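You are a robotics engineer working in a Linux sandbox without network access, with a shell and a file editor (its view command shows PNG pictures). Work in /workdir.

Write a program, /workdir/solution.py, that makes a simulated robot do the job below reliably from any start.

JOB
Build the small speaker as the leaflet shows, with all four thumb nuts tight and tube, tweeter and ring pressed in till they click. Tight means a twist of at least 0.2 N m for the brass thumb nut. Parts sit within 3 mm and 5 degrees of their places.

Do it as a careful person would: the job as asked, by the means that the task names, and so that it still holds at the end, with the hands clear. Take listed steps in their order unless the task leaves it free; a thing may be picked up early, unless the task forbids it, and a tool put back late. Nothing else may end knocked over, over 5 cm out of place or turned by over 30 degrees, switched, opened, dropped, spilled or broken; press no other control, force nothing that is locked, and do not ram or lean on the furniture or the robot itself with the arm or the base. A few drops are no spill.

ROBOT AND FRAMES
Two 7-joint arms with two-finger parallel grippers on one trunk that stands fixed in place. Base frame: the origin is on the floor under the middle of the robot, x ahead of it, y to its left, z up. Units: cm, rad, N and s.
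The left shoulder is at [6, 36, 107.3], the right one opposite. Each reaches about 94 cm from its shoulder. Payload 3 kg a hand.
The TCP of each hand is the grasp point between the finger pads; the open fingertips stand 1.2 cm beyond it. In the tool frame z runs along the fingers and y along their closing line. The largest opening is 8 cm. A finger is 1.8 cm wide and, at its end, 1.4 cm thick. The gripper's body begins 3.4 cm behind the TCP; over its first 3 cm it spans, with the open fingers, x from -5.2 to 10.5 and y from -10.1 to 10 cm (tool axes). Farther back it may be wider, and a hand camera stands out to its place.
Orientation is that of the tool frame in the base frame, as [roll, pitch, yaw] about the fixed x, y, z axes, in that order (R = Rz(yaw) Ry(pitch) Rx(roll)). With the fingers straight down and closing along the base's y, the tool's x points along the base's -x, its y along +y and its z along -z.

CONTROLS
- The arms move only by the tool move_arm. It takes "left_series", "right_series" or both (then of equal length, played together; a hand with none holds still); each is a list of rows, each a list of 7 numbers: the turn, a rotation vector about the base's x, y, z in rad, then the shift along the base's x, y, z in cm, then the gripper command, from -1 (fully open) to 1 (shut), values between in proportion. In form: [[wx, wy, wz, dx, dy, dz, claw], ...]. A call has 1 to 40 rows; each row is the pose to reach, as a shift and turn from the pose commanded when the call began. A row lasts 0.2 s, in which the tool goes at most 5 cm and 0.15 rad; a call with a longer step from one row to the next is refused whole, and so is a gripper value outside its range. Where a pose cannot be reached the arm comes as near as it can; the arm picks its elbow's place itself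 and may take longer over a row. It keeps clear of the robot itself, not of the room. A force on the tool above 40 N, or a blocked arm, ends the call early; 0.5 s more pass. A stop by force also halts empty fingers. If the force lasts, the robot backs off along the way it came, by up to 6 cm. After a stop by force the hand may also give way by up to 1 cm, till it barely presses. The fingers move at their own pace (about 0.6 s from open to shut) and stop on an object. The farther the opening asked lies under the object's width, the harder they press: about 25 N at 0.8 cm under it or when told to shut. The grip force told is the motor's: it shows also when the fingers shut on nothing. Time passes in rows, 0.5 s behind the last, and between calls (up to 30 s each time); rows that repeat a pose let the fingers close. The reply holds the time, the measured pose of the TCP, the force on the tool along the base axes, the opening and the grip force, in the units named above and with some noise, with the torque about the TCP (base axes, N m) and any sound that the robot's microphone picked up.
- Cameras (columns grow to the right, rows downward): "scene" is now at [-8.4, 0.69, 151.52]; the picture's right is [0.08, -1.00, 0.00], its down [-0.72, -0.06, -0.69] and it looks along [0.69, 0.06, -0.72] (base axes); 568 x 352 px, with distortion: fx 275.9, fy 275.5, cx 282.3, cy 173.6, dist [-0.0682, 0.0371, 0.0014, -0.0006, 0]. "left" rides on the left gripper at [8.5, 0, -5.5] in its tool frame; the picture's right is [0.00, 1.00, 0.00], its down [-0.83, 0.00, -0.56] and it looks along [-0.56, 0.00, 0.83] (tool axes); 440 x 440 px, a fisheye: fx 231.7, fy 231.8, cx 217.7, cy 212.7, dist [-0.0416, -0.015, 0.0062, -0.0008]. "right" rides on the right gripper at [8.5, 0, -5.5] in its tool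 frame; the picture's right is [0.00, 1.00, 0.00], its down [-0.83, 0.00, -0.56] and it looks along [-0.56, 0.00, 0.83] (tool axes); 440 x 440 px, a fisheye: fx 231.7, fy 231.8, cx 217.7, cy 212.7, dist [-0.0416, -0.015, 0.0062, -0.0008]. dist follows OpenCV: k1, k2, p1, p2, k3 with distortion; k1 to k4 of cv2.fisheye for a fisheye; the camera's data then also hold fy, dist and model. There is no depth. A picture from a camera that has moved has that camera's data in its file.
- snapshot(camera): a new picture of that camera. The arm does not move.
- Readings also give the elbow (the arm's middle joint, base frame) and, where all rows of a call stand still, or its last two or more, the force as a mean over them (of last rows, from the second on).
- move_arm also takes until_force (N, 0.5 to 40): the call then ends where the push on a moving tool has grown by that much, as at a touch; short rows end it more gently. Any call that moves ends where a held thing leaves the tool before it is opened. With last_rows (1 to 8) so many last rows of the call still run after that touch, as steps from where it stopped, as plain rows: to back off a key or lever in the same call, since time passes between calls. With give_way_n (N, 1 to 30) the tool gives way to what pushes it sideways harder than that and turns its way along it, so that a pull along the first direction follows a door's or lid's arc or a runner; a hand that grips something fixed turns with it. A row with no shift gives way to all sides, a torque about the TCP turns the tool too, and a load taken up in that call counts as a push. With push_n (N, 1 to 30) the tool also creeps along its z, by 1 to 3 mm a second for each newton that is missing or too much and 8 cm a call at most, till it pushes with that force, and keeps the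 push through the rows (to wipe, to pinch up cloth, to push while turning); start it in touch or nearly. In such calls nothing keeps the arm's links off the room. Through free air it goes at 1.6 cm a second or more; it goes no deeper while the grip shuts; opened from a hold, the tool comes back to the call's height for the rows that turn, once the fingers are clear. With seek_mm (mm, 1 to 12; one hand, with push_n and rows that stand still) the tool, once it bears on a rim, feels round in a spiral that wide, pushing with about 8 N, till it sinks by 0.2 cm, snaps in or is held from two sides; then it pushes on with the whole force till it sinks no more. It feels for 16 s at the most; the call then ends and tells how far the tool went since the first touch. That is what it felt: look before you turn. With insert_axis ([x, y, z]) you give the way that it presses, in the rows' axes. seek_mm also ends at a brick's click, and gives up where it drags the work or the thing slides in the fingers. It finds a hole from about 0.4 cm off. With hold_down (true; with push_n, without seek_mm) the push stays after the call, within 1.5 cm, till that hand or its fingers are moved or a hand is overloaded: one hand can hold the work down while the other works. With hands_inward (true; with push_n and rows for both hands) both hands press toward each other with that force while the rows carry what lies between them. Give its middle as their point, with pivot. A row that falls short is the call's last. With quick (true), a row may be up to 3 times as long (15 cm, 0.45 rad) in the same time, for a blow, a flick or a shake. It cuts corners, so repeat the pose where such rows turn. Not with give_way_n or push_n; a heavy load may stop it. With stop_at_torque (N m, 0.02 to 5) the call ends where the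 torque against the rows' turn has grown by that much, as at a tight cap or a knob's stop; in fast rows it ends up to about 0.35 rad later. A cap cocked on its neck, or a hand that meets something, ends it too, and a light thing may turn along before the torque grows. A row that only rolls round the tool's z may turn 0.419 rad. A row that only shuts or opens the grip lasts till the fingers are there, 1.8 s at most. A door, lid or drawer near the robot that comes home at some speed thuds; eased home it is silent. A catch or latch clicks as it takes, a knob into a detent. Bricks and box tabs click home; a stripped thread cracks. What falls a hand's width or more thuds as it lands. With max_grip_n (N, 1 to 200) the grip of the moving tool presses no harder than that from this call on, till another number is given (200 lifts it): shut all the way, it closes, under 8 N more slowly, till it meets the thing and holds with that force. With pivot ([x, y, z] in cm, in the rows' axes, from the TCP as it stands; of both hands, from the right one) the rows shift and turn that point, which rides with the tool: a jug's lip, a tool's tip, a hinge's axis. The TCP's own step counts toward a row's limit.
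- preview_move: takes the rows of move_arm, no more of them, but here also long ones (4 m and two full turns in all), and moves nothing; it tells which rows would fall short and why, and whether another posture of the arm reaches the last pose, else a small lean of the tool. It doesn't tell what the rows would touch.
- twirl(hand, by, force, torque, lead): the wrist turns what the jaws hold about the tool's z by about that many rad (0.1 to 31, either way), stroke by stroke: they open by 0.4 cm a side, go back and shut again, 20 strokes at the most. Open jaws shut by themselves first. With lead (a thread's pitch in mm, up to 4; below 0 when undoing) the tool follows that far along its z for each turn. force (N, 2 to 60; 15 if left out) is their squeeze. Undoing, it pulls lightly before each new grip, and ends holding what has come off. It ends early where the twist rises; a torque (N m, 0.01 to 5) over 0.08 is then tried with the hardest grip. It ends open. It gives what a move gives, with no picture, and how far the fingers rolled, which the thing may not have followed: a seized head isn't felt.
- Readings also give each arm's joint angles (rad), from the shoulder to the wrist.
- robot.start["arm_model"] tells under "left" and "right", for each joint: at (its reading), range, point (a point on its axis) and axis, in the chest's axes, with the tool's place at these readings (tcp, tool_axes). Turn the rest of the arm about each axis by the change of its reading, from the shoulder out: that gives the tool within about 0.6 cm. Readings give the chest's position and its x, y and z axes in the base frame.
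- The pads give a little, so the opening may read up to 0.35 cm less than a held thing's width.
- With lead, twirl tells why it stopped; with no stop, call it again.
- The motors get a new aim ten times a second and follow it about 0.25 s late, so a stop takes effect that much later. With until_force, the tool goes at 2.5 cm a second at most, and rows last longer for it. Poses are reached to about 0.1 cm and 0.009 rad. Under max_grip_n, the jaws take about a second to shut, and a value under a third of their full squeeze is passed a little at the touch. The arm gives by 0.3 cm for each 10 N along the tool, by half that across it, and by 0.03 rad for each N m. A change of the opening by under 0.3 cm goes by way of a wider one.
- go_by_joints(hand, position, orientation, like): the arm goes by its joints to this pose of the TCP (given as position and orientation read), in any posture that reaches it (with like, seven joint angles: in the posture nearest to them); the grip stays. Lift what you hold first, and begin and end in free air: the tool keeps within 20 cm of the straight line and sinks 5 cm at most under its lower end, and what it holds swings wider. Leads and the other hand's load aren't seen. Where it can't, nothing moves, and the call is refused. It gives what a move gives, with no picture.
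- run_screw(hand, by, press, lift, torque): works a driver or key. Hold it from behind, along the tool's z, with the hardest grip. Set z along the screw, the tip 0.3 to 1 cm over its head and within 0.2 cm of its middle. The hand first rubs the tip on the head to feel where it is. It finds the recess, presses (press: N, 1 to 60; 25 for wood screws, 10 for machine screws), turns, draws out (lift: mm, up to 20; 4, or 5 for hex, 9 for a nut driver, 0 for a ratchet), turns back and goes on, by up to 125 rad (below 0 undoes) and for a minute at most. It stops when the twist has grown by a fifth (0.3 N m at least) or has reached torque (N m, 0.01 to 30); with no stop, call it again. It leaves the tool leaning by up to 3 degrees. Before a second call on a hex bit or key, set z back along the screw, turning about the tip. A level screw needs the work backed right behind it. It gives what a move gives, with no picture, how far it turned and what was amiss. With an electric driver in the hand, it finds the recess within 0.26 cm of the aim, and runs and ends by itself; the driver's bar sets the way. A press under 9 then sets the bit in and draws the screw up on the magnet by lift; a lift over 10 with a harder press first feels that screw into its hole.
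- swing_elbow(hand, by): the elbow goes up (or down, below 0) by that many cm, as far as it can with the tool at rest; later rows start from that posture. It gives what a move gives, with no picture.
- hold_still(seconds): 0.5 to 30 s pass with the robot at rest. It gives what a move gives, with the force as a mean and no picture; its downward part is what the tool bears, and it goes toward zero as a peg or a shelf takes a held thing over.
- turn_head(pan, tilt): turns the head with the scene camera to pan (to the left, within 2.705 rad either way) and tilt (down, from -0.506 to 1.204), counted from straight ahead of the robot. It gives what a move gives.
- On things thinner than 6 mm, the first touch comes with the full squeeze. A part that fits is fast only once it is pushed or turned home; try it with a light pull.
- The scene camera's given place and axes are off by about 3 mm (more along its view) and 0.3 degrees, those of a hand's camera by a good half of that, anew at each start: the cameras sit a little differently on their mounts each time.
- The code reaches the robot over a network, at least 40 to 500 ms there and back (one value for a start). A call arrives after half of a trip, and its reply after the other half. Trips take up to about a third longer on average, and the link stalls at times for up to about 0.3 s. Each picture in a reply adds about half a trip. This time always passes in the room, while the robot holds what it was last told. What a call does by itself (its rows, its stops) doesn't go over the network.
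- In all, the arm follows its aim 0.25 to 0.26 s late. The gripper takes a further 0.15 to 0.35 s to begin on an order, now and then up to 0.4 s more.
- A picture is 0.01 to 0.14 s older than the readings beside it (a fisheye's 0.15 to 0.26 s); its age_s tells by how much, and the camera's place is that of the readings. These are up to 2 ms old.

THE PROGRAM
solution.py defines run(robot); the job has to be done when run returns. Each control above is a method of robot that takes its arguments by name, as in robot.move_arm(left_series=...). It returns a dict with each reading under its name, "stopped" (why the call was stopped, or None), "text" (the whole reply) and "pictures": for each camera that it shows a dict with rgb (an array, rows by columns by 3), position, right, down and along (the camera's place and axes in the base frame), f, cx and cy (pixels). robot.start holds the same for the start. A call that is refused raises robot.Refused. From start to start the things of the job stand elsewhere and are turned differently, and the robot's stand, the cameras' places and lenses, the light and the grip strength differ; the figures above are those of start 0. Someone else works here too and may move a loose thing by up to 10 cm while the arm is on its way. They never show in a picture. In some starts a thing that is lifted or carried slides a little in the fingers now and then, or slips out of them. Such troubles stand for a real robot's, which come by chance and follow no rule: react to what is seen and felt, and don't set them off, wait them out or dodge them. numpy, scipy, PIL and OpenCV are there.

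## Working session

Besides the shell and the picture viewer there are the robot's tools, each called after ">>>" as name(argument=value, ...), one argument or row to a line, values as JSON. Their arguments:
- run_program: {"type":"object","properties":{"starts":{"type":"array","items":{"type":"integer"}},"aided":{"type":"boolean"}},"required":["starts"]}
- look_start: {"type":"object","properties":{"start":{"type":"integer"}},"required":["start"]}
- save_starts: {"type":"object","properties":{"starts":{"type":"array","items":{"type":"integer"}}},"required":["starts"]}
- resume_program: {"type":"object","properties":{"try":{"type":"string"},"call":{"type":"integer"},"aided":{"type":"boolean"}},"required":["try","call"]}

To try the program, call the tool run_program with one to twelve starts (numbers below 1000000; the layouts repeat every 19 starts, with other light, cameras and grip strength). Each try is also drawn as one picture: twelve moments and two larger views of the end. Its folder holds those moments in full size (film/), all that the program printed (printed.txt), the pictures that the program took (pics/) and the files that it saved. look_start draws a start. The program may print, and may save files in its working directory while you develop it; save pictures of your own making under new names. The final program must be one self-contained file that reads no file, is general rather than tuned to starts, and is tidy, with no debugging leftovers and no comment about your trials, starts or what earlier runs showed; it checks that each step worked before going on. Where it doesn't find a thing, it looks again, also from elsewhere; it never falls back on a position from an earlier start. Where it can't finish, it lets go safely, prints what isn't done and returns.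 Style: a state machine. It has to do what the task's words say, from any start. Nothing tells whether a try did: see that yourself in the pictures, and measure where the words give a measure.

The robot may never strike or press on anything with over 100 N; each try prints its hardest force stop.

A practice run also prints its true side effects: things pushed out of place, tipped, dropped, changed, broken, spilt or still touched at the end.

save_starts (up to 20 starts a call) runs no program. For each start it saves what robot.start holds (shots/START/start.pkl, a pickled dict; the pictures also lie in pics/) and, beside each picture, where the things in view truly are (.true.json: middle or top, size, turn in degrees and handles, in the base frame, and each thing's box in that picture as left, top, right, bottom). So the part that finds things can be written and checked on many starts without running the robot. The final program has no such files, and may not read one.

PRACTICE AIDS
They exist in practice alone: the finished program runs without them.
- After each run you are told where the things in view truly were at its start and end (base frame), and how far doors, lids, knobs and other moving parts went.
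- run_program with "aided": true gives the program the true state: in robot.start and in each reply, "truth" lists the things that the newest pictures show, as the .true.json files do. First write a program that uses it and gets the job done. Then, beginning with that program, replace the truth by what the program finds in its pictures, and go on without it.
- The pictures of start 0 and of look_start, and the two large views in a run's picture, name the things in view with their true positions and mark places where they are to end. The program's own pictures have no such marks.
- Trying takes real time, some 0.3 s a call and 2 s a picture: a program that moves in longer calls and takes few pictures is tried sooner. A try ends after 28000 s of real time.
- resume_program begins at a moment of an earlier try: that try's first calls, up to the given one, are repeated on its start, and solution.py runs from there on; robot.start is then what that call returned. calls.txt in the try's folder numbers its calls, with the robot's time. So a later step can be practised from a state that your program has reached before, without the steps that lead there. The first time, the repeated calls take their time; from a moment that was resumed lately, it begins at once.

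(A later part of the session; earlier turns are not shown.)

```bash
cd /workdir; cat dev/src/60_arms.py dev/src/70_bench.py
```

```text
# ---------------------------------------------------------------- the arms

UPPER_ARM, FOREARM = 32.7, 39.3
REACH = 71.2  # cm from the shoulder to the wrist, a little short of the stretched arm
BACK_BEND = 0.38  # rad that the wrist is asked to bend up from the forearm's line
GIVE = 0.05  # cm that the tool gives along its axis for each N
ROLL = 2.45  # rad that the last joint is asked to turn to either side


class Trouble(Exception):
    """A step did not go as it should."""


def tool_pose(p, yaw=0.0, lean=(0, 0, 0)):
    """Fingers down, turned by yaw, then leaned by a level rotation vector."""
    return Pose(p, turn(lean) @ turn(UP * yaw) @ DOWN)


class Arm:
    """One arm with its gripper and its camera."""

    def __init__(self, robot, readings, side):
        self.robot = robot
        self.readings = readings
        self.side = side
        self.sign = 1 if side == "left" else -1
        self.shoulder = np.array([6.0, 36.0 * self.sign, 107.3])
        self.camera = Camera()
        self.opening = 8.0
        self.load = None
        self.held = None
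        self.held_gap = 0.0
        self.rest = tool_pose([42, 40 * self.sign, 108])
        self.aim = self.pose
        self.doubt = 0.5

    @property
    def pose(self):
        roll, pitch, yaw = self.readings[self.side + "_orientation"]
        return Pose(self.readings[self.side + "_position"], turn(UP * yaw) @ turn(EY * pitch) @ turn(EX * roll))

    @property
    def gap(self):
        return self.readings[self.side + "_finger_gap"]

    @property
    def force(self):
        return np.array(self.readings[self.side + "_force"], float)

    @property
    def twist(self):
        """The torque against a clockwise turn, as seen from above."""
        return self.readings[self.side + "_ft_torque"][2]

    def call(self, control, **arguments):
        reply = getattr(self.robot, control)(**arguments)
        self.readings.update((key, value) for key, value in reply.items() if key != "pictures")
        sounds = str(reply.get("heard", ""))
        self.readings["clicks"] += sounds.count("snap") - sounds.count("pop")
        if control == "move_arm":
            self.follow_aim(np.array(arguments[self.side + "_series"])[:, :6], reply["stopped"], arguments)
        if self.load and (self.gap < self.held_gap - 0.7 or "left the tool" in str(reply.get("stopped"))):
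            part, self.load = self.load, None
            part.last_seen = self.pose.p
            raise Trouble(f"the {part.kind.name} slipped out of the fingers")
        return reply

    def follow_aim(self, rows, stopped, options):
        """Keep track of the commanded pose: rows count from it, and the measured pose scatters about it."""
        pose = self.pose
        steps = np.vstack(np.linspace(np.vstack([0 * rows[0], rows[:-1]]), rows, 16)) if stopped else rows[-1:]
        aim = min((self.aim.turned(step[:3]).shifted(step[3:]) for step in steps), key=pose.distance_to)
        if "push_n" in options:
            aim = aim.shifted(aim.axis * (aim.local(pose.p)[2] + GIVE * max(0, -self.force @ aim.axis)))
        if "seek_mm" in options or "now the measured" in str(stopped) or pose.distance_to(aim) > 0.7:
            aim, self.doubt = pose, 0.5
        elif rows.any() and not stopped and norm(self.force) < 2.5:
            aim, self.doubt = aim.toward(pose, self.doubt), max(0.12, self.doubt / (1 + self.doubt))
        self.aim = aim

    def lean_and_yaw(self, pose):
        """The tool's lean, and its yaw as the wrist has to turn for it."""
        lean = swing(-UP, pose.axis)
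        middle = -0.95 * self.sign
        return lean, middle + wrap(Pose(R=turn(-lean) @ pose.R @ DOWN).yaw - middle)

    def wrist(self, pose):
        """The place of the wrist's joint, which lies beside the tool's axis, toward the shoulder."""
        back = pose.p - 20.7 * pose.axis
        return back + 8.8 * unit((self.shoulder - back) @ (np.eye(3) - np.outer(pose.axis, pose.axis)))

    def spare_reach(self, pose):
        return REACH - np.linalg.norm(self.wrist(pose) - self.shoulder, axis=-1)

    def bearing(self, point):
        return math.atan2(point[1] - self.shoulder[1], point[0] - self.shoulder[0])

    def outward(self, point):
        """The axis of the lean that brings the wrist nearer to the shoulder."""
        return np.cross(unit(flat(point - self.shoulder)), UP)

    def middle_yaw(self, point):
        """The tool's yaw at this point when the last joint stands in the middle of its range."""
        return self.bearing(point) - self.sign * math.pi / 4

    def wrist_bend(self, pose):
        """The angle from the forearm's line down to the tool's axis, with the elbow up."""
        line = self.wrist(pose) - self.shoulder
        span = norm(line)
        forearm = math.acos((span ** 2 + FOREARM ** 2 - UPPER_ARM ** 2) / (2 * FOREARM * span)) - math.asin(line[2] / span) + 0.21
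        return math.atan2(-pose.axis[2], pose.axis @ unit(flat(line))) - forearm

    def reaches(self, pose):
        lean, yaw = self.lean_and_yaw(pose)
        return (abs(yaw - self.middle_yaw(pose.p)) < ROLL + 0.2 - 0.7 * norm(lean) and self.spare_reach(pose) > 0
                and self.wrist_bend(pose) > -BACK_BEND)

    def within_reach(self, pose):
        while self.spare_reach(pose) < 1 and norm(flat(self.shoulder - pose.p)) > 30:
            pose = pose.shifted(unit(flat(self.shoulder - pose.p)))
        return pose

    def way(self, start, goals, pace=4.0):
        """Poses from the start through the goals, one for each row."""
        poses = []
        for a, b in zip([start, *goals], goals):
            (lean_a, yaw_a), (lean_b, yaw_b) = self.lean_and_yaw(a), self.lean_and_yaw(b)
            angle = norm(lean_b - lean_a) + abs(yaw_b - yaw_a)
            count = max(1, math.ceil(max(norm(b.p - a.p) / pace, angle / min(0.14, pace / 8)) - 0.01))
            poses += [tool_pose(a.p + (b.p - a.p) * s, yaw_a + (yaw_b - yaw_a) * s, lean_a + (lean_b - lean_a) * s)
                      for s in np.arange(1, count + 1) / count]
        return poses

    def row(self, rotation=(0, 0, 0), shift=(0, 0, 0)):
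        return [float(value) for value in (*rotation, *shift, 1 - self.opening / 4)]

    def rows(self, poses):
        """As many of the poses as one call takes."""
        start = self.aim
        near = itertools.takewhile(lambda pose: start.angle_to(pose) < 2.9, poses[:40])
        return [self.row(turn_of(pose.R @ start.R.T), pose.p - start.p) for pose in near]

    def play(self, rows, **options):
        return self.call("move_arm", **{self.side + "_series": rows}, **options)

    def move(self, *goals, pace=4.0, rest=0, **options):
        """Go through the goals; gives why the move was stopped, or None."""
        poses = self.way(self.aim, goals, pace)
        poses += poses[-1:] * rest
        while True:
            rows = self.rows(poses)
            stopped = self.play(rows, **options)["stopped"]
            if not stopped and "push_n" not in options and self.pose.distance_to(poses[len(rows) - 1]) > 1:
                raise Trouble("the arm fell short of its goal")
            poses = self.way(self.aim, poses[len(rows):], pace)
            if stopped or not poses:
                return stopped

    def feel(self, goal, pace=0.5, force=4):
        """Go toward the goal till something is touched."""
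        return self.move(goal, pace=pace, until_force=force)

    def roll_rows(self, angle, step=0.4, shift=(0, 0, 0)):
        """Rows that turn the upright tool by this angle, clockwise as seen from above."""
        count = math.ceil(abs(angle) / step)
        return [self.row(-UP * angle * (k + 1) / count, shift) for k in range(count)]

    def grip(self, opening, **options):
        self.opening = min(8.0, max(0.0, opening))
        self.play([self.row()], **options)

    def take(self, part, held):
        self.load, self.held, self.held_gap, part.pose = part, held, self.gap, None

    def look(self):
        return View(self.call("snapshot", camera=self.side)["pictures"][self.side], self.camera, self.gap)


# ---------------------------------------------------------------- what is known of the bench

class Terrain:
    """The heights of the table and of the given bodies, on a grid in the frame of the mat."""

    CELL = 0.25
    HALF = np.array([50.0, 65.0])

    def __init__(self, mat, bodies):
        self.mat = mat
        x, y = np.meshgrid(*(np.arange(-h, h, self.CELL, np.float32) for h in self.HALF), indexing="ij")
        leaflet = np.clip((x - MAT.high[0] - 3.5) * 2, 0, 29) * (abs(y) < 24)
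        heights = (mat.p[2] + MAT.low[2] + leaflet).astype(np.float32)
        for solid, pose in [(MAT, mat), *bodies]:
            cells = self._cells(pose(list(itertools.product(*zip(solid.low, solid.high)))))
            patch = tuple(slice(c.min(), c.max() + 1) for c in cells)
            eye = pose(solid.middle) + UP * 500
            rays = unit(mat(np.c_[x[patch].ravel(), y[patch].ravel(), 0 * x[patch].ravel()]) - eye)
            tops = eye[2] + rays[:, 2] * solid.cast(pose.local(eye), rays @ pose.R)[0]
            heights[patch] = np.maximum(heights[patch], tops.reshape(x[patch].shape))
        self.maps = {0: heights}

    def _cells(self, points):
        places = np.clip(self.mat.local(points)[..., :2] + self.HALF, 0, 2 * self.HALF - self.CELL)
        return tuple(np.moveaxis(np.round(places / self.CELL).astype(int), -1, 0))

    def height(self, points, margin=0.0):
        """The highest ground within the margin of each point; with a margin below 0, the lowest."""
        cells = round(margin / self.CELL)
        if cells not in self.maps:
            disc = cv2.getStructuringElement(cv2.MORPH_ELLIPSE, (2 * abs(cells) + 1,) * 2)
            self.maps[cells] = (cv2.dilate if cells > 0 else cv2.erode)(self.maps[0], disc)
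        return self.maps[cells][self._cells(points)]

    def room(self, points, margin):
        return (points[..., 2] - self.height(points, margin)).min(-1)

    def grid(self, middle, half, cell):
        """Points on the ground about the middle."""
        runs = (np.arange(-h, h + cell / 2, cell) for h in np.broadcast_to(half, 2))
        points = middle + np.stack(np.meshgrid(*runs, [0.0], indexing="ij"), -1)[:, :, 0] @ self.mat.R.T
        points[..., 2] = self.height(points)
        return points


class Part:
    """A loose part; its pose is None while it has not been found."""

    def __init__(self, kind):
        self.kind = kind
        self.pose = None
        self.last_seen = None


class Step:
    """A step of the leaflet: a kind of part and its place in the cabinet's frame."""

    def __init__(self, name, x, y, z):
        self.kind = KINDS[name]
        self.place = Pose([x, y, z])
        self.done = False
        self.title = " ".join([["right", "left"][y > 0]] * (y != 0) + [["front", "rear"][x > 0]] * (name == "nut") + [name])

    def misfit(self, cabinet, pose):
        """How far a part at this pose is from its place: 1 at 3 mm or at 5 degrees."""
        off = (cabinet @ self.place).inverse() @ pose
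        middle = self.kind.solid.middle
        angle = max(off.tilt, 0 if self.kind.round else abs(wrap(off.yaw, self.kind.period)))
        return max(norm(off(middle) - middle) / 0.3, angle / math.radians(5))


def leaflet():
    bays = (BAY_Y, -BAY_Y)
    return [Step("board", 0, 0, 1.6), *[Step("pad", 0, y, FLOOR) for y in bays], Step("baffle", 0, 0, RIM),
            *[Step("gasket", 0, -y, 8.9) for y in bays], *[Step("woofer", 0, y, 5.83) for y in bays],
            *[Step("nut", -x, -y, 10.08) for x, y in STUDS], Step("tube", TUBE_X, 0, 5.3),
            Step("tweeter", TWEETER_X, 0, 7.3), Step("ring", TWEETER_X, 0, 9.82)]


CLOSED_CABINET = Solid(
    *CABINET.shapes[:2], *[(*shape[:4], shape[4] + RIM, shape[5] + RIM, *shape[6:]) for shape in BAFFLE.shapes[:5]],
    *[rod(STEEL, 0.3, RIM, STUD_TOP, x, y) for x, y in STUDS], step=0.4)
TABLE = np.array([24.0, 49.0])  # how far from the mat's middle parts are looked for
ON_GROUND = stiffness((1.0, 1.0, 0.001), (0.0001, 0.0001, 0.3))


class Bench:
    """The mat, the cabinet with what has been fitted, and the loose parts."""

    def __init__(self):
        self.mat = None
        self.cabinet = None
        self.steps = leaflet()
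        self.parts = [Part(step.kind) for step in self.steps]

    def loose(self, name):
        return [part for part in self.parts if part.kind.name == name]

    def part_for(self, step):
        """A part for this step: one at its place, else one still to be found, else the outermost on its side."""
        def rank(part):
            if not part.pose:
                return 1, 0
            spot = self.cabinet.local(part.pose.p)
            return 2 * (norm(flat(spot - step.place.p)) > 2), -spot[1] * step.place.p[1]

        return min(self.loose(step.kind.name), key=rank)

    @property
    def closed(self):
        return not self.loose("baffle")

    @property
    def housing(self):
        return CLOSED_CABINET if self.closed else CABINET

    @property
    def fittings(self):
        """(solid, place) of the fitted parts that show."""
        inside = (BOARD, PAD, BAFFLE) if self.closed else ()
        return [(step.kind.solid, step.place) for step in self.steps if step.done and step.kind.solid not in inside]

    def loose_bodies(self, *without):
        return [(part.kind.solid, part.pose) for part in self.parts if part.pose and part not in without]

    def bodies(self, *without):
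        """(solid, pose) of the housing, of the fitted parts, and of the loose ones but for those given."""
        return ([(self.housing, self.cabinet)] + [(solid, self.cabinet @ place) for solid, place in self.fittings]
                + self.loose_bodies(*without))

    def carries(self, part):
        """Whether the part lies in or on the cabinet."""
        return (abs(self.cabinet.local(part.pose(part.kind.solid.middle))) < CABINET.high)[:2].all()

    def terrain(self, *without):
        return Terrain(self.mat, self.bodies(*without))

    def find_from_afar(self, view):
        """Find the baffle by its two large holes, then the cabinet and the mat; False if they don't show."""
        found = []
        grey = view.rgb.min(2)
        for level in range(70, 220, 20):
            contours, tree = cv2.findContours((grey > level).astype(np.uint8), cv2.RETR_CCOMP, cv2.CHAIN_APPROX_NONE)
            holes = [(cv2.moments(c), tree[0, k, 3]) for k, c in enumerate(contours) if tree[0, k, 3] >= 0]
            holes = [(view.rays([m["m10"] / m["m00"], m["m01"] / m["m00"]]), k) for m, k in holes if 35 < m["m00"] < 500]
            for (a, j), (b, k) in itertools.combinations(holes, 2):
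                a, b = a / -a[2], b / -b[2]
                depth = 2 * BAY_Y / norm(a - b)
                if j == k and 40 < depth < 120:
                    middle = view.pose.p + depth * (a + b) / 2 - UP * BAFFLE.high[2]
                    pose = standing(middle, wrap(math.atan2(b[0] - a[0], a[1] - b[1]), math.pi))
                    pose = fit(BAFFLE, pose, [view], belief=LEVEL)
                    found.append((edge_support(BAFFLE, pose, [view]), pose))
        support, baffle = max(found, key=lambda pair: pair[0], default=(0, None))
        if support < 0.45:
            return False
        others = [(BAFFLE, baffle)]
        turns = [baffle.R @ turn(UP * a) for a in (-0.15, 0, 0.15)]
        for solid, behind in ((CABINET, (15, 21)), (MAT, (5, 12))):
            best = max(best_pose(solid, turns, baffle([x, y, solid.low[2] - MAT.high[2]]), [view], others, radius=5,
                                 heights=(0,), keep=1, belief=ON_GROUND, grain=0.7) for x in behind for y in (-6, 0, 6))
            if best.edges < 0.3:
                return False
            others.append((solid, best.pose))
        self.loose("baffle")[0].pose, self.cabinet, self.mat = (pose for _, pose in others)
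        return True

    def settle(self, part, sighting, views):
        """The part's pose, laid flat on the ground below it where the pictures allow that."""
        solid, pose = part.kind.solid, sighting.pose
        if pose.tilt > 2.4 and part.kind.colour in (RED, BLUE):
            pose = overturned(solid, pose)
        if 0.3 < pose.tilt < math.pi - 0.3:
            return pose
        R = pose.turned(swing(pose.axis, UP * np.sign(pose.axis[2]))).R
        ground = self.terrain(part)
        outline = resting(solid, R, flat(sighting.middle))(solid.creases[0])
        rise = ground.height(outline) - outline[:, 2]
        even = np.ptp(ground.height(outline)) < 0.1
        best, least = pose, sighting.score - abs(sighting.score) * (0.2 if even else 0.04)
        for z in {round(float(rise.max()), 2), round(float(ground.height(sighting.middle)), 2)}:
            lying = resting(solid, R, np.append(sighting.middle[:2], z))
            level = Sighting(solid, fit(solid, lying, views, self.bodies(part), ON_GROUND), views, self.bodies(part))
            if level.score > least:
                best, least = level.pose, level.score
        return best

    def hints(self, kind, views, middle, half, on_top):
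        """Spots worth a closer look: beside the known things or, with on_top, also on those that it can be told from."""
        bodies = self.bodies()
        alike = [part.pose for part in self.parts if part.kind.solid is not BAFFLE and kind.colour not in VIVID]
        ground = Terrain(self.mat, [(solid, pose) for solid, pose in bodies if on_top and pose not in alike])
        grid = ground.grid(middle, half, 0.5)
        open_ground = np.ones(grid.shape[:2], bool)
        for solid, pose in bodies:
            if not on_top or pose in alike or solid is kind.solid:
                open_ground &= (abs(pose.local(grid) - solid.middle) > solid.high - solid.middle + [0.4, 0.4, 2]).any(2)
        return blobs(kind, views, grid, open_ground, bodies)

    def find_parts(self, views, middle, half, kinds, on_top=False):
        """Look in the views for the missing parts of these kinds, up to half from the middle."""
        for kind in kinds:
            missing = [part for part in self.loose(kind.name) if not part.pose]
            if not missing:
                continue
            others, ground = self.bodies(), self.terrain()
            found, taken = [], [pose(solid.middle) for solid, pose in others if solid is kind.solid]
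            for spot in self.hints(kind, views, middle, half, on_top)[:len(missing) + (3 if kind.colour in VIVID else 10)]:
                near = sorted((view for view in views if view.shows(spot[None] + UP, others)[0]),
                              key=lambda view: norm(view.pose.p - spot))
                if near and sum(sighting.good for sighting in found) < len(missing):
                    sighting = identify(kind, spot, near[:3], others, thorough=False)
                    outline = sighting.pose(kind.solid.creases[0])
                    borne = ground.room(outline, 1) < 1.5 and ground.room(outline, -1) > -1.5
                    if sighting.fair and borne and all(norm(sighting.middle - middle) > 0.8 * kind.width for middle in taken):
                        found.append(sighting)
                        taken.append(sighting.middle)
            for part, sighting in zip(missing, sorted(found, key=lambda sighting: -sighting.edges - sighting.colour)):
                part.pose = sighting.pose
```

```bash
cd /workdir; cat dev/src/75_plans.py
```

```text
# ---------------------------------------------------------------- planning

def lattice(blocks):
    points = []
    for _, _, x, y, z0, z1, a, b in blocks:
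        runs = [np.linspace(c - h, c + h, math.ceil(h * 1.8) + 1) for c, h in ((x, a), (y, b))]
        points += itertools.product(*runs, (z0, z1))
    return np.array(points)


HAND_BODY = lattice(hand_blocks(0)[8:])
SHUT_FINGERS = lattice(hand_blocks(0.01)[:8])
PINCH = Pose(UP * 0.8)  # where the fingertips hold a part, in the tool frame
ELBOW_ROOM = Solid(rod(WHITE, 5.5, 0, 2))  # kept free about a part that is to be taken next
SLIDE_COST, MOVE_COST = 1.0, 3.0  # of sliding the cabinet, and of setting a part down on the way
PASS_COST, SNATCH_COST = 7.0, 22.0  # of passing a part to the other hand, and of a rough grasp


def fingers(opening):
    return SHUT_FINGERS + np.sign(SHUT_FINGERS) * EY * opening / 2


def clearance(arm, pose, terrain, opening, margin=0.0, shifts=0.0):
    """How far the hand could sink from this pose, or from each shift of it, before it comes too near the terrain."""
    return np.minimum.reduce([terrain.room(pose(fingers(opening)) + shifts, 0.25 + margin),
                              terrain.room(pose(HAND_BODY) + shifts, 0.5 + margin) - 0.2,
                              terrain.room(arm.wrist(pose)[None] + shifts, 4) - 6.5])


def route(arm, goal, terrain):
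    """Waypoints to above the goal that keep the hand and its load clear of everything."""
    line = [arm.pose, *arm.way(arm.pose, [goal], 3.5)]
    points = np.vstack([HAND_BODY, fingers(arm.gap), fingers(arm.opening)])
    if arm.load:
        points = np.vstack([points, arm.held(arm.load.kind.solid.creases[0])])
    lowest = terrain.mat.p[2] + (0 if arm.load else 6)
    need = [max(lowest, pose.p[2] + max(0, 1.6 - terrain.room(pose(points), 2.5))) for pose in line]
    heights = np.minimum(np.maximum.accumulate(need), np.maximum.accumulate(need[::-1])[::-1])
    return [pose.at_height(heights[max(0, k - 1):k + 2].max()) for k, pose in enumerate(line)] + [goal.at_height(need[-1])]


def vantage(arm, target, yaws, terrain, offset):
    """A pose with one of these yaws that has the target in clear view, at about this offset in the tool frame."""
    for (rise, lean), yaw in itertools.product(sorted(
            itertools.product((0, 3, 6, 10, 15), (0, 0.2, 0.4, 0.6, 0.8, -0.3)), key=lambda o: o[0] + 12 * abs(o[1])), yaws):
        pose = tool_pose([0, 0, 0], yaw, arm.outward(target) * lean)
        pose = pose.shifted(target - pose(offset) + UP * rise)
        sight = np.linspace(pose(CAMERA_MOUNT.p), target, 24)[:-4]
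        if arm.reaches(pose) and clearance(arm, pose, terrain, 8, 1.5) > 1.5 and terrain.room(sight, 0.75) > 0:
            return pose
    return arm.within_reach(tool_pose(target + UP * 20, arm.bearing(target)))


def seat(arm, kind, place, held):
    """The tool's pose that puts a part, held so, at this place."""
    wish = arm.middle_yaw(place.p) + ROLL if kind.solid is NUT else place.yaw
    spin = wish - arm.lean_and_yaw(place @ held.inverse())[1]
    if not kind.round:
        spin -= wrap(spin, kind.period)
    return place @ standing([0, 0, 0], spin) @ held.inverse()


def receiving_pose(taker, giver):
    """The pose in which the taker gets the giver's load in the proper grip, clear of the giver's fingers."""
    kind = giver.load.kind
    busy = giver.pose(fingers(giver.gap))

    def merit(pose):
        room = np.linalg.norm(pose(fingers(kind.width))[:, None] - busy, axis=2).min()
        return min(room, 1.5) - 0.1 * abs(taker.lean_and_yaw(pose)[1] - 0.35 * taker.sign)

    return max((giver.pose @ giver.held @ kind.grip @ Pose(R=spin) for spin in kind.holds[0][2]), key=merit)


def strain(arm, pose):
    """The cost of working at this pose: it grows as the arm comes to full stretch."""
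    spare = arm.spare_reach(pose)
    return np.where(spare > 0, 2 * np.clip(1 - spare / 1.5, 0, 1) ** 2, np.inf)


class Grasp:
    """A way to take a part. A direct one allows fitting it; after any other it is set down for the taker.

    Before it can be used, its blockers have to be moved and the cabinet slid by its shift."""

    def __init__(self, arm, part, pose, part_pose, width, square, cost, rough=False):
        self.arm = self.taker = arm
        self.part = part
        self.pose = pose
        self.approach = pose.shifted(2.5 * (UP - pose.axis))
        self.held = pose.inverse() @ part_pose
        self.width = width
        self.rough = rough
        self.opening = min(8.0, width + (1.1 if part.kind.solid is BAFFLE else 1.8))
        self.square = square
        self.cost = cost
        self.direct = False
        self.blockers = []
        self.shift = np.zeros(3)

    @property
    def ready(self):
        return not self.blockers and not self.shift.any()

    @property
    def inverted(self):
        """Whether the part is held by its underside, and large enough for the other hand to take it by its top."""
        return self.held.axis[2] > 0.92 and self.part.kind.solid is not NUT

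    def like(self, other):
        return self.arm is other.arm and self.pose.angle_to(other.pose) < 0.25 and norm(self.pose.p - other.pose.p) < 2

    def clear_of_part(self):
        """Whether the open fingers get past the part to their hold, and the hand has room there."""
        solid = self.part.kind.solid
        hand = np.vstack([HAND_BODY, fingers(self.opening), fingers(self.width + 0.3)]) + UP * 0.1
        beside, across, depth = self.held(solid.creases[0]).T
        in_the_way = (abs(beside) < 0.9) & (abs(across) > self.opening / 2) & (-3.4 < depth) & (depth < 1.1)
        return not (in_the_way.any() or solid.stuff_at(self.held.local(hand)).any())

    def clear_of(self, terrain, margin=0.0, shifts=0.0):
        least = -0.2 if self.rough or self.part.kind.solid is GASKET else 0.05
        return np.all([clearance(self.arm, self.pose.toward(self.approach, share), terrain, self.opening, margin, shifts)
                       > least for share in ((0,) if self.pose.axis[2] < -0.99 else (0, 0.4, 1))], axis=0)


class Stands:
    """The shifts by which the cabinet can be slid, the first being none, with their costs and the parts in their way."""

    def __init__(self, bench, arms, handles):
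        shifts = np.array([(0, 0, 0), *itertools.product(np.arange(-8, 5.1, 0.5), np.arange(-12, 12.1, 0.5), [0])])
        ways = np.linspace(0.25, 1, 4)[:, None, None] * shifts[:, None, None]
        aground = [part for part in bench.parts if part.pose and not bench.carries(part)]
        movable = [part for part in aground if part.kind.solid not in (BAFFLE, GASKET)]
        fixed = Terrain(bench.mat, [(part.kind.solid, part.pose) for part in aground if part not in movable])
        rim = bench.cabinet(CABINET.creases[0][CABINET.creases[0][:, 2] < 0.01] + ways)
        free = (abs(fixed.height(rim, 0.25) - bench.mat.p[2]) < 0.3).all((1, 2))
        free &= np.any([arm.spare_reach((bench.cabinet @ grip).shifted(shifts @ bench.cabinet.R.T)) > 0.2
                        for arm, grip, _ in handles], axis=0) & (np.linalg.norm(shifts, axis=1) > 0.9)
        free[0] = True
        self.shifts = shifts[free] @ bench.cabinet.R.T
        self.costs = 0.03 * abs(shifts[free, 1]) + 0.04 * shifts[free, 0]
        for k, step in enumerate([step for step in bench.steps if not step.done][1:6]):
            place = bench.cabinet @ step.place @ step.kind.grip
            source = (bench.part_for(step).pose or place).p
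            arm = min(arms, key=lambda arm: norm(source - arm.shoulder))
            self.costs += 0.3 * 0.8 ** k * np.minimum(strain(arm, place.shifted(self.shifts)), 1)
        self.costs += SLIDE_COST - self.costs.min()
        self.costs[0] = 0
        self.blocked = {}
        for part in movable:
            points = part.kind.solid.creases[0]
            points = bench.cabinet.local(part.pose(points[::len(points) // 80 + 1]))
            self.blocked[part] = (abs(points - ways[free])[..., :2] < CABINET.high[:2] + 0.3).all(3).any((1, 2))
            self.blocked[part][0] = False

    def costs_with(self, prices):
        """The costs, with those of moving the parts in the way; some parts have their own prices."""
        return self.costs + sum(np.where(blocked, prices.get(part, MOVE_COST), 0) for part, blocked in self.blocked.items())


class Planner:
    """Chooses grasps, free spots and the cabinet's stand from what is known of the bench."""

    def __init__(self, bench, arms):
        self.bench = bench
        self.arms = arms

    def handles(self):
        """(arm, grip in the cabinet's frame, opening) for each hold by which the cabinet can be slid now."""
        bench = self.bench
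        holds = [(standing([-5.65, 0, RIM], QUARTER) @ Pose(R=DOWN), 3.3)]
        if bench.closed:
            solid = BAFFLE if bench.loose("tube") else WOOFER
            holds = [(step.place @ step.kind.grip, step.kind.width + 1.1) for step in bench.steps if step.kind.solid is solid]
        holds = [(arm, grip @ standing([0, 0, 0], spin), opening)
                 for arm, (grip, opening), spin in itertools.product(self.arms, holds, (0, math.pi))]
        return [(arm, grip, opening) for arm, grip, opening in holds if arm.reaches(bench.cabinet @ grip)]

    def candidates(self, arm, part, ground):
        """The grasps of the part that the arm reaches, at the cost of their own awkwardness."""
        kind, base = part.kind, part.pose
        if kind.round:
            base = tool_pose(base.p, math.atan2(base.axis[1], base.axis[0]), swing(UP, base.axis + 1e-4 * EX)) @ Pose(R=DOWN)
        for number, (width, height, spins) in enumerate(kind.holds):
            pinch = base @ kind.grip.at_height(height) @ PINCH
            skews = np.arange(-4, 5) * 0.08 if len(spins) == 2 else [0]
            for spin, pitch, skew in itertools.product(spins, np.radians(np.arange(-180, 180, 7.5)), skews):
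                deeper = max(0, width / 2 * abs(skew) - 0.46)
                pose = pinch @ Pose(R=spin @ turn(EY * pitch)) @ Pose(UP * deeper, turn(EX * skew)) @ PINCH.inverse()
                if pose.axis[2] > -0.6 or not arm.reaches(pose):
                    continue
                square = not (number or pitch or skew)
                lift = 0 if square or kind.solid is GASKET else np.clip(0.12 - ground.room(pose(fingers(width + 1)), 0.5), 0, 0.6)
                lean, yaw = arm.lean_and_yaw(pose)
                cost = (MOVE_COST * (not square) + norm(lean) ** 2 + 12 * abs(skew) + 2 * lift + 0.3 * number
                        + 0.08 * abs(yaw - arm.bearing(pose.p)) + 0.3 * max(0, 1 - arm.spare_reach(pose))
                        + 0.004 * abs(pose.p[1] - arm.shoulder[1]))
                grasp = Grasp(arm, part, pose.shifted(UP * lift), base, width, square, cost)
                grasp.cost += PASS_COST if grasp.inverted else pitch ** 2 + 3 * max(0, pitch - 0.45, -pitch - 0.8)
                yield grasp

    def snatches(self, arm, part, ground):
        """As a last resort, rough grasps from above, in which the part may turn.

        To get deep into the open cabinet, the hand lies along it and dips one of its ends."""
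        bench, solid = self.bench, part.kind.solid
        outline, middle = part.pose(solid.creases[0]), part.pose(solid.middle)
        pinches = [Pose(middle, turn(arm.outward(middle) * lean) @ spin) for spin in ANY_SPIN for lean in (0, 0.15, 0.3, 0.5)]
        if bench.carries(part) and not bench.closed:
            heights = np.linspace(middle[2], outline[:, 2].max() - 0.35, 3)
            turns = itertools.product(np.linspace(-0.4, 0.4, 21), np.linspace(-0.2, 0.2, 7), (0, 0.1, -0.1))
            pinches = [Pose(middle, bench.cabinet.R @ turn(by)).at_height(z) for by in turns for z in heights]
        for pinch in pinches:
            pose = pinch @ Pose(R=DOWN) @ PINCH.inverse()
            pose = pose.shifted(UP * np.clip(0.12 - ground.room(pose(fingers(part.kind.width + 1)), 0.5), 0, 0.6))
            beside, across, depth = pose.local(outline).T
            across = across[(depth < 1.3) & (abs(beside) <= max(1.2, np.median(abs(beside))))]
            if len(across) and 1 < np.ptp(across) < 7.4 and arm.reaches(pose):
                width = np.ptp(across)
                cost = SNATCH_COST + pinch.tilt + 0.2 * (width + norm(pinch.p - middle))
                yield Grasp(arm, part, pose @ Pose(EY * (across.min() + width / 2)), part.pose, width, False, cost, rough=True)

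    def grasp(self, part, step, favourite, refused, pinned):
        """The best grasp of the part, for this step or just to move it; None if there is none.

        It is by choice like the favourite and unlike the refused ones, and the pinned parts stay where they are."""
        bench, kind = self.bench, part.kind
        whole, bare, housing = bench.terrain(part), Terrain(bench.mat, []), bench.terrain(*bench.parts)
        near = {other: Terrain(bench.mat, [(other.kind.solid, other.pose)]) for other in bench.parts
                if other.pose and 0 < norm(other.pose.p - part.pose.p) < 13 + other.kind.solid.radius}
        stands = Stands(bench, self.arms, [] if bench.carries(part) else self.handles())
        before = stands.costs_with(dict.fromkeys([part, *pinned], np.inf))
        onward = dict.fromkeys(self.arms, 0)
        if step:
            place = (bench.cabinet @ step.place @ kind.grip).shifted(stands.shifts)
            onward = {arm: (stands.costs_with({part: 0}) + strain(arm, place)).min() for arm in self.arms}
        shared = min(onward.values()) + 1 < max(onward.values()) and self.free_spots(kind, whole, *self.arms)
        grasps = [grasp for arm in self.arms for ways in (self.candidates, self.snatches) for grasp in ways(arm, part, bare)]
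        for grasp in grasps:
            grasp.cost += 2 * sum(map(grasp.like, refused)) - 0.2 * bool(favourite and grasp.like(favourite))
        best, least = None, np.inf
        for grasp in sorted(grasps, key=lambda grasp: grasp.cost):
            if grasp.cost >= least:
                break
            if not grasp.clear_of(whole):
                grasp.opening = min(8.0, grasp.width + 0.85)
            if not (grasp.clear_of(bare) and grasp.arm.reaches(grasp.approach) and (grasp.square or grasp.clear_of_part())):
                continue
            grasp.blockers = [other for other, terrain in near.items() if not grasp.clear_of(terrain)]
            grasp.cost += sum(np.inf if other in pinned else MOVE_COST + 0.7 for other in grasp.blockers)
            grasp.cost += 0.25 * sum(not grasp.clear_of(whole, margin) for margin in (0.5, 1.5))
            if grasp.cost >= least:
                continue
            clear = grasp.clear_of(housing, 0.25, -stands.shifts[:, None])
            clear[0] = grasp.clear_of(housing)
            grasp.taker = min(self.arms, key=lambda arm: onward[arm] + (arm is not grasp.arm)) if shared else grasp.arm
            later = min(20, onward[grasp.taker] + (grasp.taker is not grasp.arm)) + MOVE_COST * grasp.square
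            now = np.full(len(clear), np.inf)
            if step and grasp.square:
                now = strain(grasp.arm, seat(grasp.arm, kind, bench.cabinet @ step.place, grasp.held).shifted(stands.shifts))
            costs = np.where(clear, grasp.cost + before + np.minimum(now, later), np.inf)
            k = costs.argmin()
            if costs[k] < least:
                best, least = grasp, costs[k]
                grasp.cost, grasp.shift, grasp.direct = least, stands.shifts[k], now[k] < later
                grasp.blockers += [other for other, blocked in stands.blocked.items() if blocked[k]]
        return best

    def drag_path(self, arm, part, place):
        """Poses of the tool that draw a pad, under the fingertips, as far toward the place as there is room; or None."""
        cabinet, terrain = self.bench.cabinet, self.bench.terrain(part)
        pad = standing(part.pose(PAD.middle) + UP * PAD.middle[2] / abs(part.pose.axis[2]), part.pose.yaw)
        spin = wrap(place.yaw - pad.yaw, math.pi)
        # A pad follows a turn only while it slides, so a turn comes with a detour toward the cabinet's middle.
        detour = unit(flat(cabinet.p - place.p)) * min(1.5, 15 * abs(spin)) * (abs(spin) > 0.04)
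        way = [standing(place.p + by, pad.yaw + spin).at_height(pad.p[2]) for by in (detour, 0)]
        holds = sorted(itertools.product((0, -0.6, 0.6, -1.2, 1.2), (0, -0.7, 0.7, -1.3, 1.3), np.arange(-0.6, 0.61, 0.1)), key=norm)
        for share, margin, (x, y, yaw) in itertools.product((1, 0.5, 0.25), (0.25, 0), holds):
            start = tool_pose(pad([x, y, 1.2]), cabinet.yaw + yaw)
            path = [start] + [pad.toward(goal, share) @ pad.inverse() @ start for goal in way]
            if all(arm.reaches(pose) and clearance(arm, pose, terrain, arm.opening, margin) > -0.05
                   for pose in [start, *arm.way(start, path[1:], 0.8)]):
                return path
        return None

    def free_spots(self, kind, terrain, arm, taker):
        """(cost, point) for the spots on the mat where the arm can leave such a part for the taker; cheapest first."""
        level = self.bench.mat.p[2]
        size = kind.solid.high[1]
        spots = terrain.grid(self.bench.mat.p, MAT.high[:2], 1.5).reshape(-1, 3)
        grips = Pose(spots + kind.grip.p, DOWN)
        spare = np.minimum(arm.spare_reach(grips), taker.spare_reach(grips))
        free = (terrain.height(spots, size + 1.5) < level + 0.1) & (terrain.height(spots, -3.25) > level - 0.1)
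        crowding = (CABINET.high[:2] + (9, 17) - abs(self.bench.cabinet.local(spots)[:, :2])).min(1).clip(0)
        costs = (0.3 * sum(terrain.height(spots, -margin) < level - 0.1 for margin in (4.5, 6.5)) + 0.3 * (spare < 3)
                 + 0.25 * sum(terrain.height(spots, size + margin) > level + h for margin, h in ((3.5, 0.5), (6, 3)))
                 + 0.15 * crowding)
        return [(costs[k], spots[k]) for k in np.argsort(costs) if free[k] and spare[k] > 1]

    def set_down_pose(self, arm, taker, waiting):
        """The tool's pose that stands the load, as upright as may be, out of the way of the waiting grasps."""
        bench, kind = self.bench, arm.load.kind
        terrain = Terrain(bench.mat, bench.bodies() + [(ELBOW_ROOM, Pose(grasp.part.pose.p)) for grasp in waiting]
                          + [(CABINET, bench.cabinet.shifted(grasp.shift)) for grasp in waiting])
        spots = sorted(((cost + 0.015 * norm(spot - arm.pose.p) + (norm(flat(spot - arm.pose.p)) < 4), spot)
                        for cost, spot in self.free_spots(kind, terrain, arm, taker)), key=lambda option: option[0])
        slant = swing(-UP, arm.held.axis)
        options = []
        for (cost, spot), spin, tilt in itertools.product(
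                spots[:25] + spots[25::4], np.arange(0, 6.2, math.pi / 6), np.arange(0, norm(slant) + 0.01, 0.12)):
            R = turn(UP * spin) @ (turn(-unit(slant) * tilt) @ arm.held.R).T
            pose = resting(kind.solid, R @ arm.held.R, spot) @ arm.held.inverse()
            if pose.axis[2] < -0.65 and arm.reaches(pose):
                options.append((cost + 3 * tilt + 0.08 * abs(arm.lean_and_yaw(pose)[1] - arm.bearing(spot)), pose))
        outline = arm.held(kind.solid.creases[0])
        return next((pose for margin in (1.25, 0.5) for _, pose in sorted(options, key=lambda option: option[0])
                     if terrain.room(pose(outline), margin + 0.5) > -0.1
                     and clearance(arm, pose, terrain, arm.gap + 1.5, margin) > -0.2 * (kind.solid is GASKET)
                     and terrain.room(pose(HAND_BODY), 0.5 + margin) > 0.6), None)
```

```bash
cd /workdir; sed -n 1,330p dev/src/80_job.py
```

```text
# ---------------------------------------------------------------- the job, as a state machine

SEATED, TIGHT = 0.12, 0.2  # N m at which a nut bears on the woofer, and at which it is tight
THREAD_PITCH = 0.1
PATIENCE = 10  # troubles borne on one step
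MEETING = (54, 0, 98)  # where the hands pass a part
CLICKING = (TUBE, TWEETER, RING)


class Job:
    """Each state is a method that does one thing, checks it, and returns the next state or raises Trouble."""

    def __init__(self, robot):
        self.robot = robot
        self.readings = {**robot.start, "clicks": 0}
        self.arms = [Arm(robot, self.readings, side) for side in ("right", "left")]
        self.bench = Bench()
        self.planner = Planner(self.bench, self.arms)
        self.step = self.part = self.grasp = self.goal = None
        self.begin_step()

    def begin_step(self):
        self.troubles = self.rounds = self.searches = self.surveys = self.tries = self.nudges = 0
        self.failed_grasps = []
        self.waiting = []
        self.stuck = []
        self.readings["clicks"] = 0

    def run(self):
        state = self.find_bench
        while state:
            try:
                state = state()
            except (Trouble, self.robot.Refused) as trouble:
                print(f"{self.step.title if self.step else 'start'}: {trouble}")
                self.troubles += 1
                if state in (self.locate, self.pick) and self.grasp:
                    self.failed_grasps.append(self.grasp)
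                endings = {self.finish: self.withdraw, self.withdraw: None}
                state = endings.get(state, self.recover if self.troubles <= PATIENCE else self.finish)
        undone = [step.title for step in self.bench.steps if not step.done]
        print("Not done: " + ", ".join(undone) if undone else "The speaker is built.")

    # ---- moving and looking

    @property
    def place(self):
        return self.bench.cabinet @ self.step.place

    def use(self, arm):
        if arm is not self.arm:
            self.park()
            self.arm = arm

    def park(self):
        self.travel(self.arm.rest)

    def travel(self, goal, rest=0):
        """Go over everything to the goal, and by feel where it lies close to something."""
        arm = self.arm
        waypoints = route(arm, goal, self.bench.terrain())
        high = waypoints[-1].p[2] > goal.p[2] + 0.1
        if arm.move(*waypoints, rest=0 if high else rest) or high and arm.feel(goal):
            raise Trouble("the hand met something on its way")

    def look_from(self, pose):
        self.arm.opening = 8.0
        self.travel(pose, rest=2)
        return self.arm.look()

    def look_at(self, target, offset, turns):
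        """Pictures of the target, one for each of these turns of the hand."""
        terrain, arm = self.bench.terrain(), self.arm
        return [self.look_from(vantage(arm, target, arm.bearing(target) - arm.sign * (t + np.array([0, 0.3, -0.3])),
                                       terrain, offset)) for t in turns]

    def nearest_arm(self, point):
        return min(self.arms, key=lambda arm: norm(point - arm.shoulder) - 4 * (arm is self.arm))

    def sight_cabinet(self, views):
        """Bring the cabinet's pose up to date; False if the pictures don't show it where it was."""
        bench, arm = self.bench, self.arm
        others = bench.loose_bodies() + ([(arm.load.kind.solid, views[-1].tool @ arm.held)] if arm.load else [])
        riders = [(solid, place) for solid, place in bench.fittings if solid is not PAD]
        pose = fit(bench.housing, bench.cabinet, views, others, ON_GROUND, (9, 5, 2.5, 2), riders)
        if edge_support(bench.housing, pose, views, others + [(solid, pose @ place) for solid, place in riders]) < 0.3:
            return False
        bench.cabinet = pose.levelled().at_height(bench.cabinet.p[2])
        return True

    def sight_load(self, view):
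        """Bring up to date how the load sits in the fingers."""
        solid, before = self.arm.load.kind.solid, view.tool @ self.arm.held
        spin = 0.05 if solid is BOARD else 0.01
        sag = 0.02 * (solid is BAFFLE)
        firm = stiffness((0.2, 0.03, 0.01 + 5 * sag), (0.002 + sag, 0.002 + sag, spin), view.tool.R)
        slack = stiffness((0.5, 0.03, 0.5), (0.005, 0.25, 3 * spin), view.tool.R)
        best = Sighting(solid, fit(solid, before, [view], belief=firm), [view])
        slips = [(0, 0)] if best.good else itertools.product((0, 0.4), (0, 0.2, -0.2, 0.45, -0.45))
        starts = [view.tool @ PINCH @ Pose(UP * z, turn(EY * a)) @ PINCH.inverse() @ self.arm.held for z, a in slips]
        slid = max((sight(solid, start, [view], belief=slack) for start in starts), key=lambda seen: seen.edges + seen.colour)
        if slid.edges + slid.colour > best.edges + best.colour + 0.15:
            best = slid
        self.arm.held = view.tool.inverse() @ best.pose

    def let_go(self, play):
        """Open the fingers by this much; the load is then a loose part again."""
        arm = self.arm
        if arm.load:
            arm.load.pose = arm.pose @ arm.held
            arm.load = None
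        arm.grip(arm.gap + play)

    # ---- states: getting to know the bench

    def find_bench(self):
        for arm in self.arms[::-1]:
            arm.move(arm.pose.at_height(max(arm.pose.p[2], 100)), arm.rest)
        for gaze in (None, (0, 0.8), (0.3, 0.9), (-0.3, 0.9), (0, 0.55), (0, 1.1)):
            if gaze:
                self.arm.call("turn_head", pan=gaze[0], tilt=gaze[1])
            if self.bench.find_from_afar(View(self.robot.snapshot(camera="scene")["pictures"]["scene"], Camera())):
                return self.survey
        raise Trouble("the cabinet and the baffle are not in sight")

    def calibrate_camera(self):
        """Learn how this arm's camera sits from pictures of the baffle and the cabinet, and find both more exactly."""
        arm, bench = self.arm, self.bench
        baffle = bench.loose("baffle")[0]
        views = []
        for yaw, lean, eye in ((0, 0.3, (-17, 3, 17)), (0, -0.45, (0, 0, 21)), (-1.3, -0.2, (-2, 6, 21)),
                               (-2.6, -0.2, (6, 3, 22)), (-0.5, 0, (6, 0, 24))):
            pose = Pose(R=turn(UP * yaw * arm.sign) @ turn(-EY * lean) @ DOWN)
            pose = pose.shifted(baffle.pose.p + np.multiply(eye, (1, arm.sign, 1)) - pose(CAMERA_MOUNT.p))
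            views.append(self.look_from(arm.within_reach(pose)))
        seen = best_pose(BAFFLE, [baffle.pose.R, baffle.pose.R @ turn(UP * math.pi)], baffle.pose.p, views[1:4],
                         radius=2, heights=(-1.6, -0.8, 0, 0.8), belief=LEVEL)
        drift = seen.pose.p - baffle.pose.p
        cabinet = fit(CABINET, bench.cabinet.shifted(drift), views, belief=ON_GROUND, reaches=(8, 4))
        cabinet, pose = calibrate(arm.camera, views, [(CABINET, cabinet), (BAFFLE, seen.pose)])
        if min(edge_support(BAFFLE, pose, [view]) for view in views[:4]) < 0.4:
            arm.camera.seat = Pose()
            raise Trouble("the pictures of the baffle disagree")
        balance(arm.camera, views, pose)
        bench.mat = bench.mat.shifted(cabinet.p - bench.cabinet.p)
        bench.cabinet, baffle.pose = cabinet, pose

    def survey_views(self, variant):
        """Pictures of this arm's side of the table, each variant from other places."""
        arm = self.arm
        spots = [(-4.5, 20), (4.5, 33), (-4.5, 44), (-13.5, 33)] + [(-13, 6), (9, 10)] * (variant > 0)
        yaw = -arm.sign * (0, 0.9, -0.5, 1.8)[variant % 4]
        return [self.look_from(arm.within_reach(tool_pose(self.bench.mat([x, y * arm.sign, 26 - 2 * (variant % 3)]), yaw)))
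                for x, y in spots]

    def survey(self):
        bench = self.bench
        views, levels = [], []
        for arm in self.arms:
            self.use(arm)
            self.calibrate_camera()
            levels.append(bench.cabinet.p[2])
            views += self.survey_views(0)
        bench.cabinet = bench.cabinet.levelled().at_height(np.mean(levels))
        bench.mat = fit(MAT, bench.mat.at_height(np.mean(levels)), views, bench.bodies(), ON_GROUND)
        bench.find_parts(views, bench.mat.p, TABLE, KINDS.values())
        return self.choose

    def review_cabinet(self):
        """Make sure that the cabinet has not been pushed."""
        views = self.look_at(self.bench.cabinet(UP * RIM), (5, 0, 16), [0])
        return self.choose if self.sight_cabinet(views) else self.find_cabinet

    def find_cabinet(self):
        """The cabinet is not where it was: look for it from the head."""
        bench = self.bench
        self.travel(self.arm.rest.at_height(bench.mat.p[2] + 22))
        view = View(self.robot.snapshot(camera="scene")["pictures"]["scene"], Camera())
        seen = sweep(bench.housing, bench.cabinet, [view])
        if seen.edges > 0.3:
            bench.cabinet = seen.pose.at_height(bench.cabinet.p[2])
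        raise Trouble("the cabinet had to be looked for")

    def search(self):
        """Look for a missing part: where it was last, then all over the table."""
        bench, part = self.bench, self.part
        self.searches += 1
        if part.last_seen is not None and self.searches % 3:
            spot, part.last_seen = part.last_seen, None
            spot = np.append(spot[:2], bench.terrain().height(spot, 1.5))
            self.use(self.nearest_arm(spot))
            views = self.look_at(spot, (5, 0, 16), (-0.5, 0.7))
            self.sight_cabinet(views)
            fallen_in = Sighting(part.kind.solid, self.place, views, bench.bodies())
            if part.kind is self.step.kind and fallen_in.good:
                part.pose = self.place
            elif part.kind.solid is BAFFLE:
                seen = sweep(BAFFLE, Pose(spot + UP * 0.4, bench.cabinet.R), views, bench.bodies())
                part.pose = seen.pose if seen.fair else None
            for on_top in (False, True):
                bench.find_parts(views, spot, 15, [part.kind], on_top)
            return self.choose
        self.surveys += 1
        for arm in sorted(self.arms, key=lambda arm: arm is not self.arm):
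            self.use(arm)
            views = self.survey_views(self.surveys)
            for on_top in (False, True):
                bench.find_parts(views, bench.mat.p, TABLE + 6 * (self.surveys > 1), [part.kind], on_top)
            if part.pose:
                return self.choose
        self.troubles += 2
        raise Trouble(f"a {part.kind.name} is nowhere to be seen")

    # ---- states: taking a part

    def plan_grasp(self, favourite=None):
        self.grasp = self.planner.grasp(self.part, None if self.waiting else self.step, favourite, self.failed_grasps,
                                        self.stuck + [grasp.part for grasp in self.waiting])
        return self.grasp

    def choose(self):
        """Go for the part of the next step, or for what has to be moved out of its way."""
        self.step = next((step for step in self.bench.steps if not step.done), None)
        self.rounds += 1
        if not self.step or self.rounds > 2 * PATIENCE:
            return self.finish
        self.part = self.bench.part_for(self.step)
        if not self.part.pose:
            return self.search
        self.waiting = []
        while self.plan_grasp() and self.grasp.blockers:
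            self.waiting.append(self.grasp)
            self.part = self.grasp.blockers[0]
        return self.slide_cabinet if self.grasp and not self.grasp.ready else self.locate

    def slide_cabinet(self):
        """Draw the cabinet over the mat, into reach or out of the hand's way."""
        bench, shift = self.bench, self.grasp.shift
        arm, grip, opening = max(self.planner.handles(), key=lambda handle: min(
            handle[0].spare_reach((bench.cabinet @ handle[1]).shifted(by)) for by in (0, shift)))
        self.use(arm)
        arm.opening = opening
        self.travel((bench.cabinet @ grip).shifted(UP * 4), rest=2)
        if not self.sight_cabinet([arm.look()]):
            return self.find_cabinet
        goal = bench.cabinet @ grip
        arm.move(goal.shifted(UP * 2), pace=1)
        arm.feel(goal)
        if norm(arm.pose.p - goal.p) > 0.3:
            raise Trouble("the fingers missed their hold on the cabinet")
        arm.grip(0)
        if arm.gap > 0.7:
            arm.move(arm.pose.shifted(shift), pace=0.6)
            bench.cabinet = bench.cabinet.shifted(flat(arm.pose.p - goal.p))
        arm.grip(arm.gap + 0.7)
        arm.move(arm.pose.shifted(UP * 2), arm.pose.shifted(UP * 6), pace=1.5, rest=1)
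        return self.choose if self.sight_cabinet([arm.look()]) else self.find_cabinet

    def sight_part(self, views):
        """Bring the part's pose up to date; False if the last picture doesn't show it there."""
        part, solid = self.part, self.part.kind.solid
        others = self.bench.bodies(part)
        seen = sight(solid, part.pose, views, others)
        if not seen.good or seen.pose.tilt > 0.3 and len(views) < 3:
            foot = np.append(part.pose(solid.middle)[:2], part.pose(solid.creases[0])[:, 2].min())
            seen = max(seen, identify(part.kind, foot, views, others))
        if solid in (NUT, RING):
            seen = max(seen, sight(solid, overturned(solid, seen.pose), views, others))
        last = Sighting(solid, seen.pose, views[-1:], others)
        if not seen.fair or last.shown > 0.4 and (last.colour < 0.55 or last.edges < 0.2):
            part.last_seen, part.pose = part.pose.p, None
            return False
        off = seen.middle - self.place(solid.middle)
        if part.kind is not self.step.kind or seen.pose.tilt > 0.4 or off[2] > 0.17 or norm(flat(off)) > 0.5:
            part.pose = self.bench.settle(part, seen, views)
        elif solid is PAD:
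            part.pose = sight(solid, seen.pose.levelled().at_height(self.place.p[2]), views, others, ON_GROUND).pose
        else:
            part.pose = standing(self.place.p, seen.pose.yaw)  # so low, its pegs, studs or hole leave it no play
        return True

    def next_in_place(self):
        """The state that goes on with the part where it lies; None if it has to be picked up."""
        part, solid = self.part, self.part.kind.solid
        off = self.place.inverse() @ part.pose
        if solid is NUT and norm(flat(off.p)) < 0.35 and off.tilt < 0.15 and off.p[2] < 0.5:
            self.goal = tool_pose(self.place(UP * off.p[2] + self.step.kind.grip.p))
            return self.reach_nut
        if solid is PAD and self.bench.carries(part) and off(solid.middle)[2] < 2.3:
            return self.nudge_pad
        if self.step.misfit(self.bench.cabinet, part.pose) < 1:
            return self.press if solid in CLICKING else self.check
        return None

    def locate(self):
        """Look at the part from close by, last from where the hand goes in."""
        part, grasp = self.part, self.grasp
        top = part.pose(part.kind.solid.middle) + UP * part.kind.solid.middle[2]
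        self.use(grasp.arm if grasp else self.nearest_arm(top))
        arm = self.arm
        if grasp:
            yaws = arm.lean_and_yaw(grasp.pose)[1] + np.array([0.9, -0.9, 1.4, -1.4, 0.55, -0.55]) * arm.sign
            views = [self.look_from(vantage(arm, top, yaws, self.bench.terrain(), (2, 0, 7)))]
            views.append(self.look_from(grasp.approach))
        else:
            views = self.look_at(top, (3, 0, 8), (-0.5, 0.6))
        for _ in range(3):
            if not self.sight_part(views):
                raise Trouble(f"the {part.kind.name} is not where it was")
            if not self.waiting and self.next_in_place():
                return self.next_in_place()
            grasp = self.plan_grasp(grasp)
            if not grasp:
                self.stuck.append(part)
                raise Trouble(f"the {part.kind.name} cannot be gripped as it lies")
            if not grasp.ready:
                return self.choose
            if norm(grasp.arm.pose.p - grasp.approach.p) < 1.5 and grasp.arm.pose.angle_to(grasp.pose) < 0.3:
                break
            self.use(grasp.arm)
            views.append(self.look_from(grasp.approach))
        return self.pick

    def pick(self):
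        arm, part, grasp = self.arm, self.part, self.grasp
        arm.opening = grasp.opening
        arm.move(grasp.approach.toward(grasp.pose, 0.4), pace=1.2)
        if arm.feel(grasp.pose):
            arm.move(arm.pose.shifted(UP * 0.06))
```

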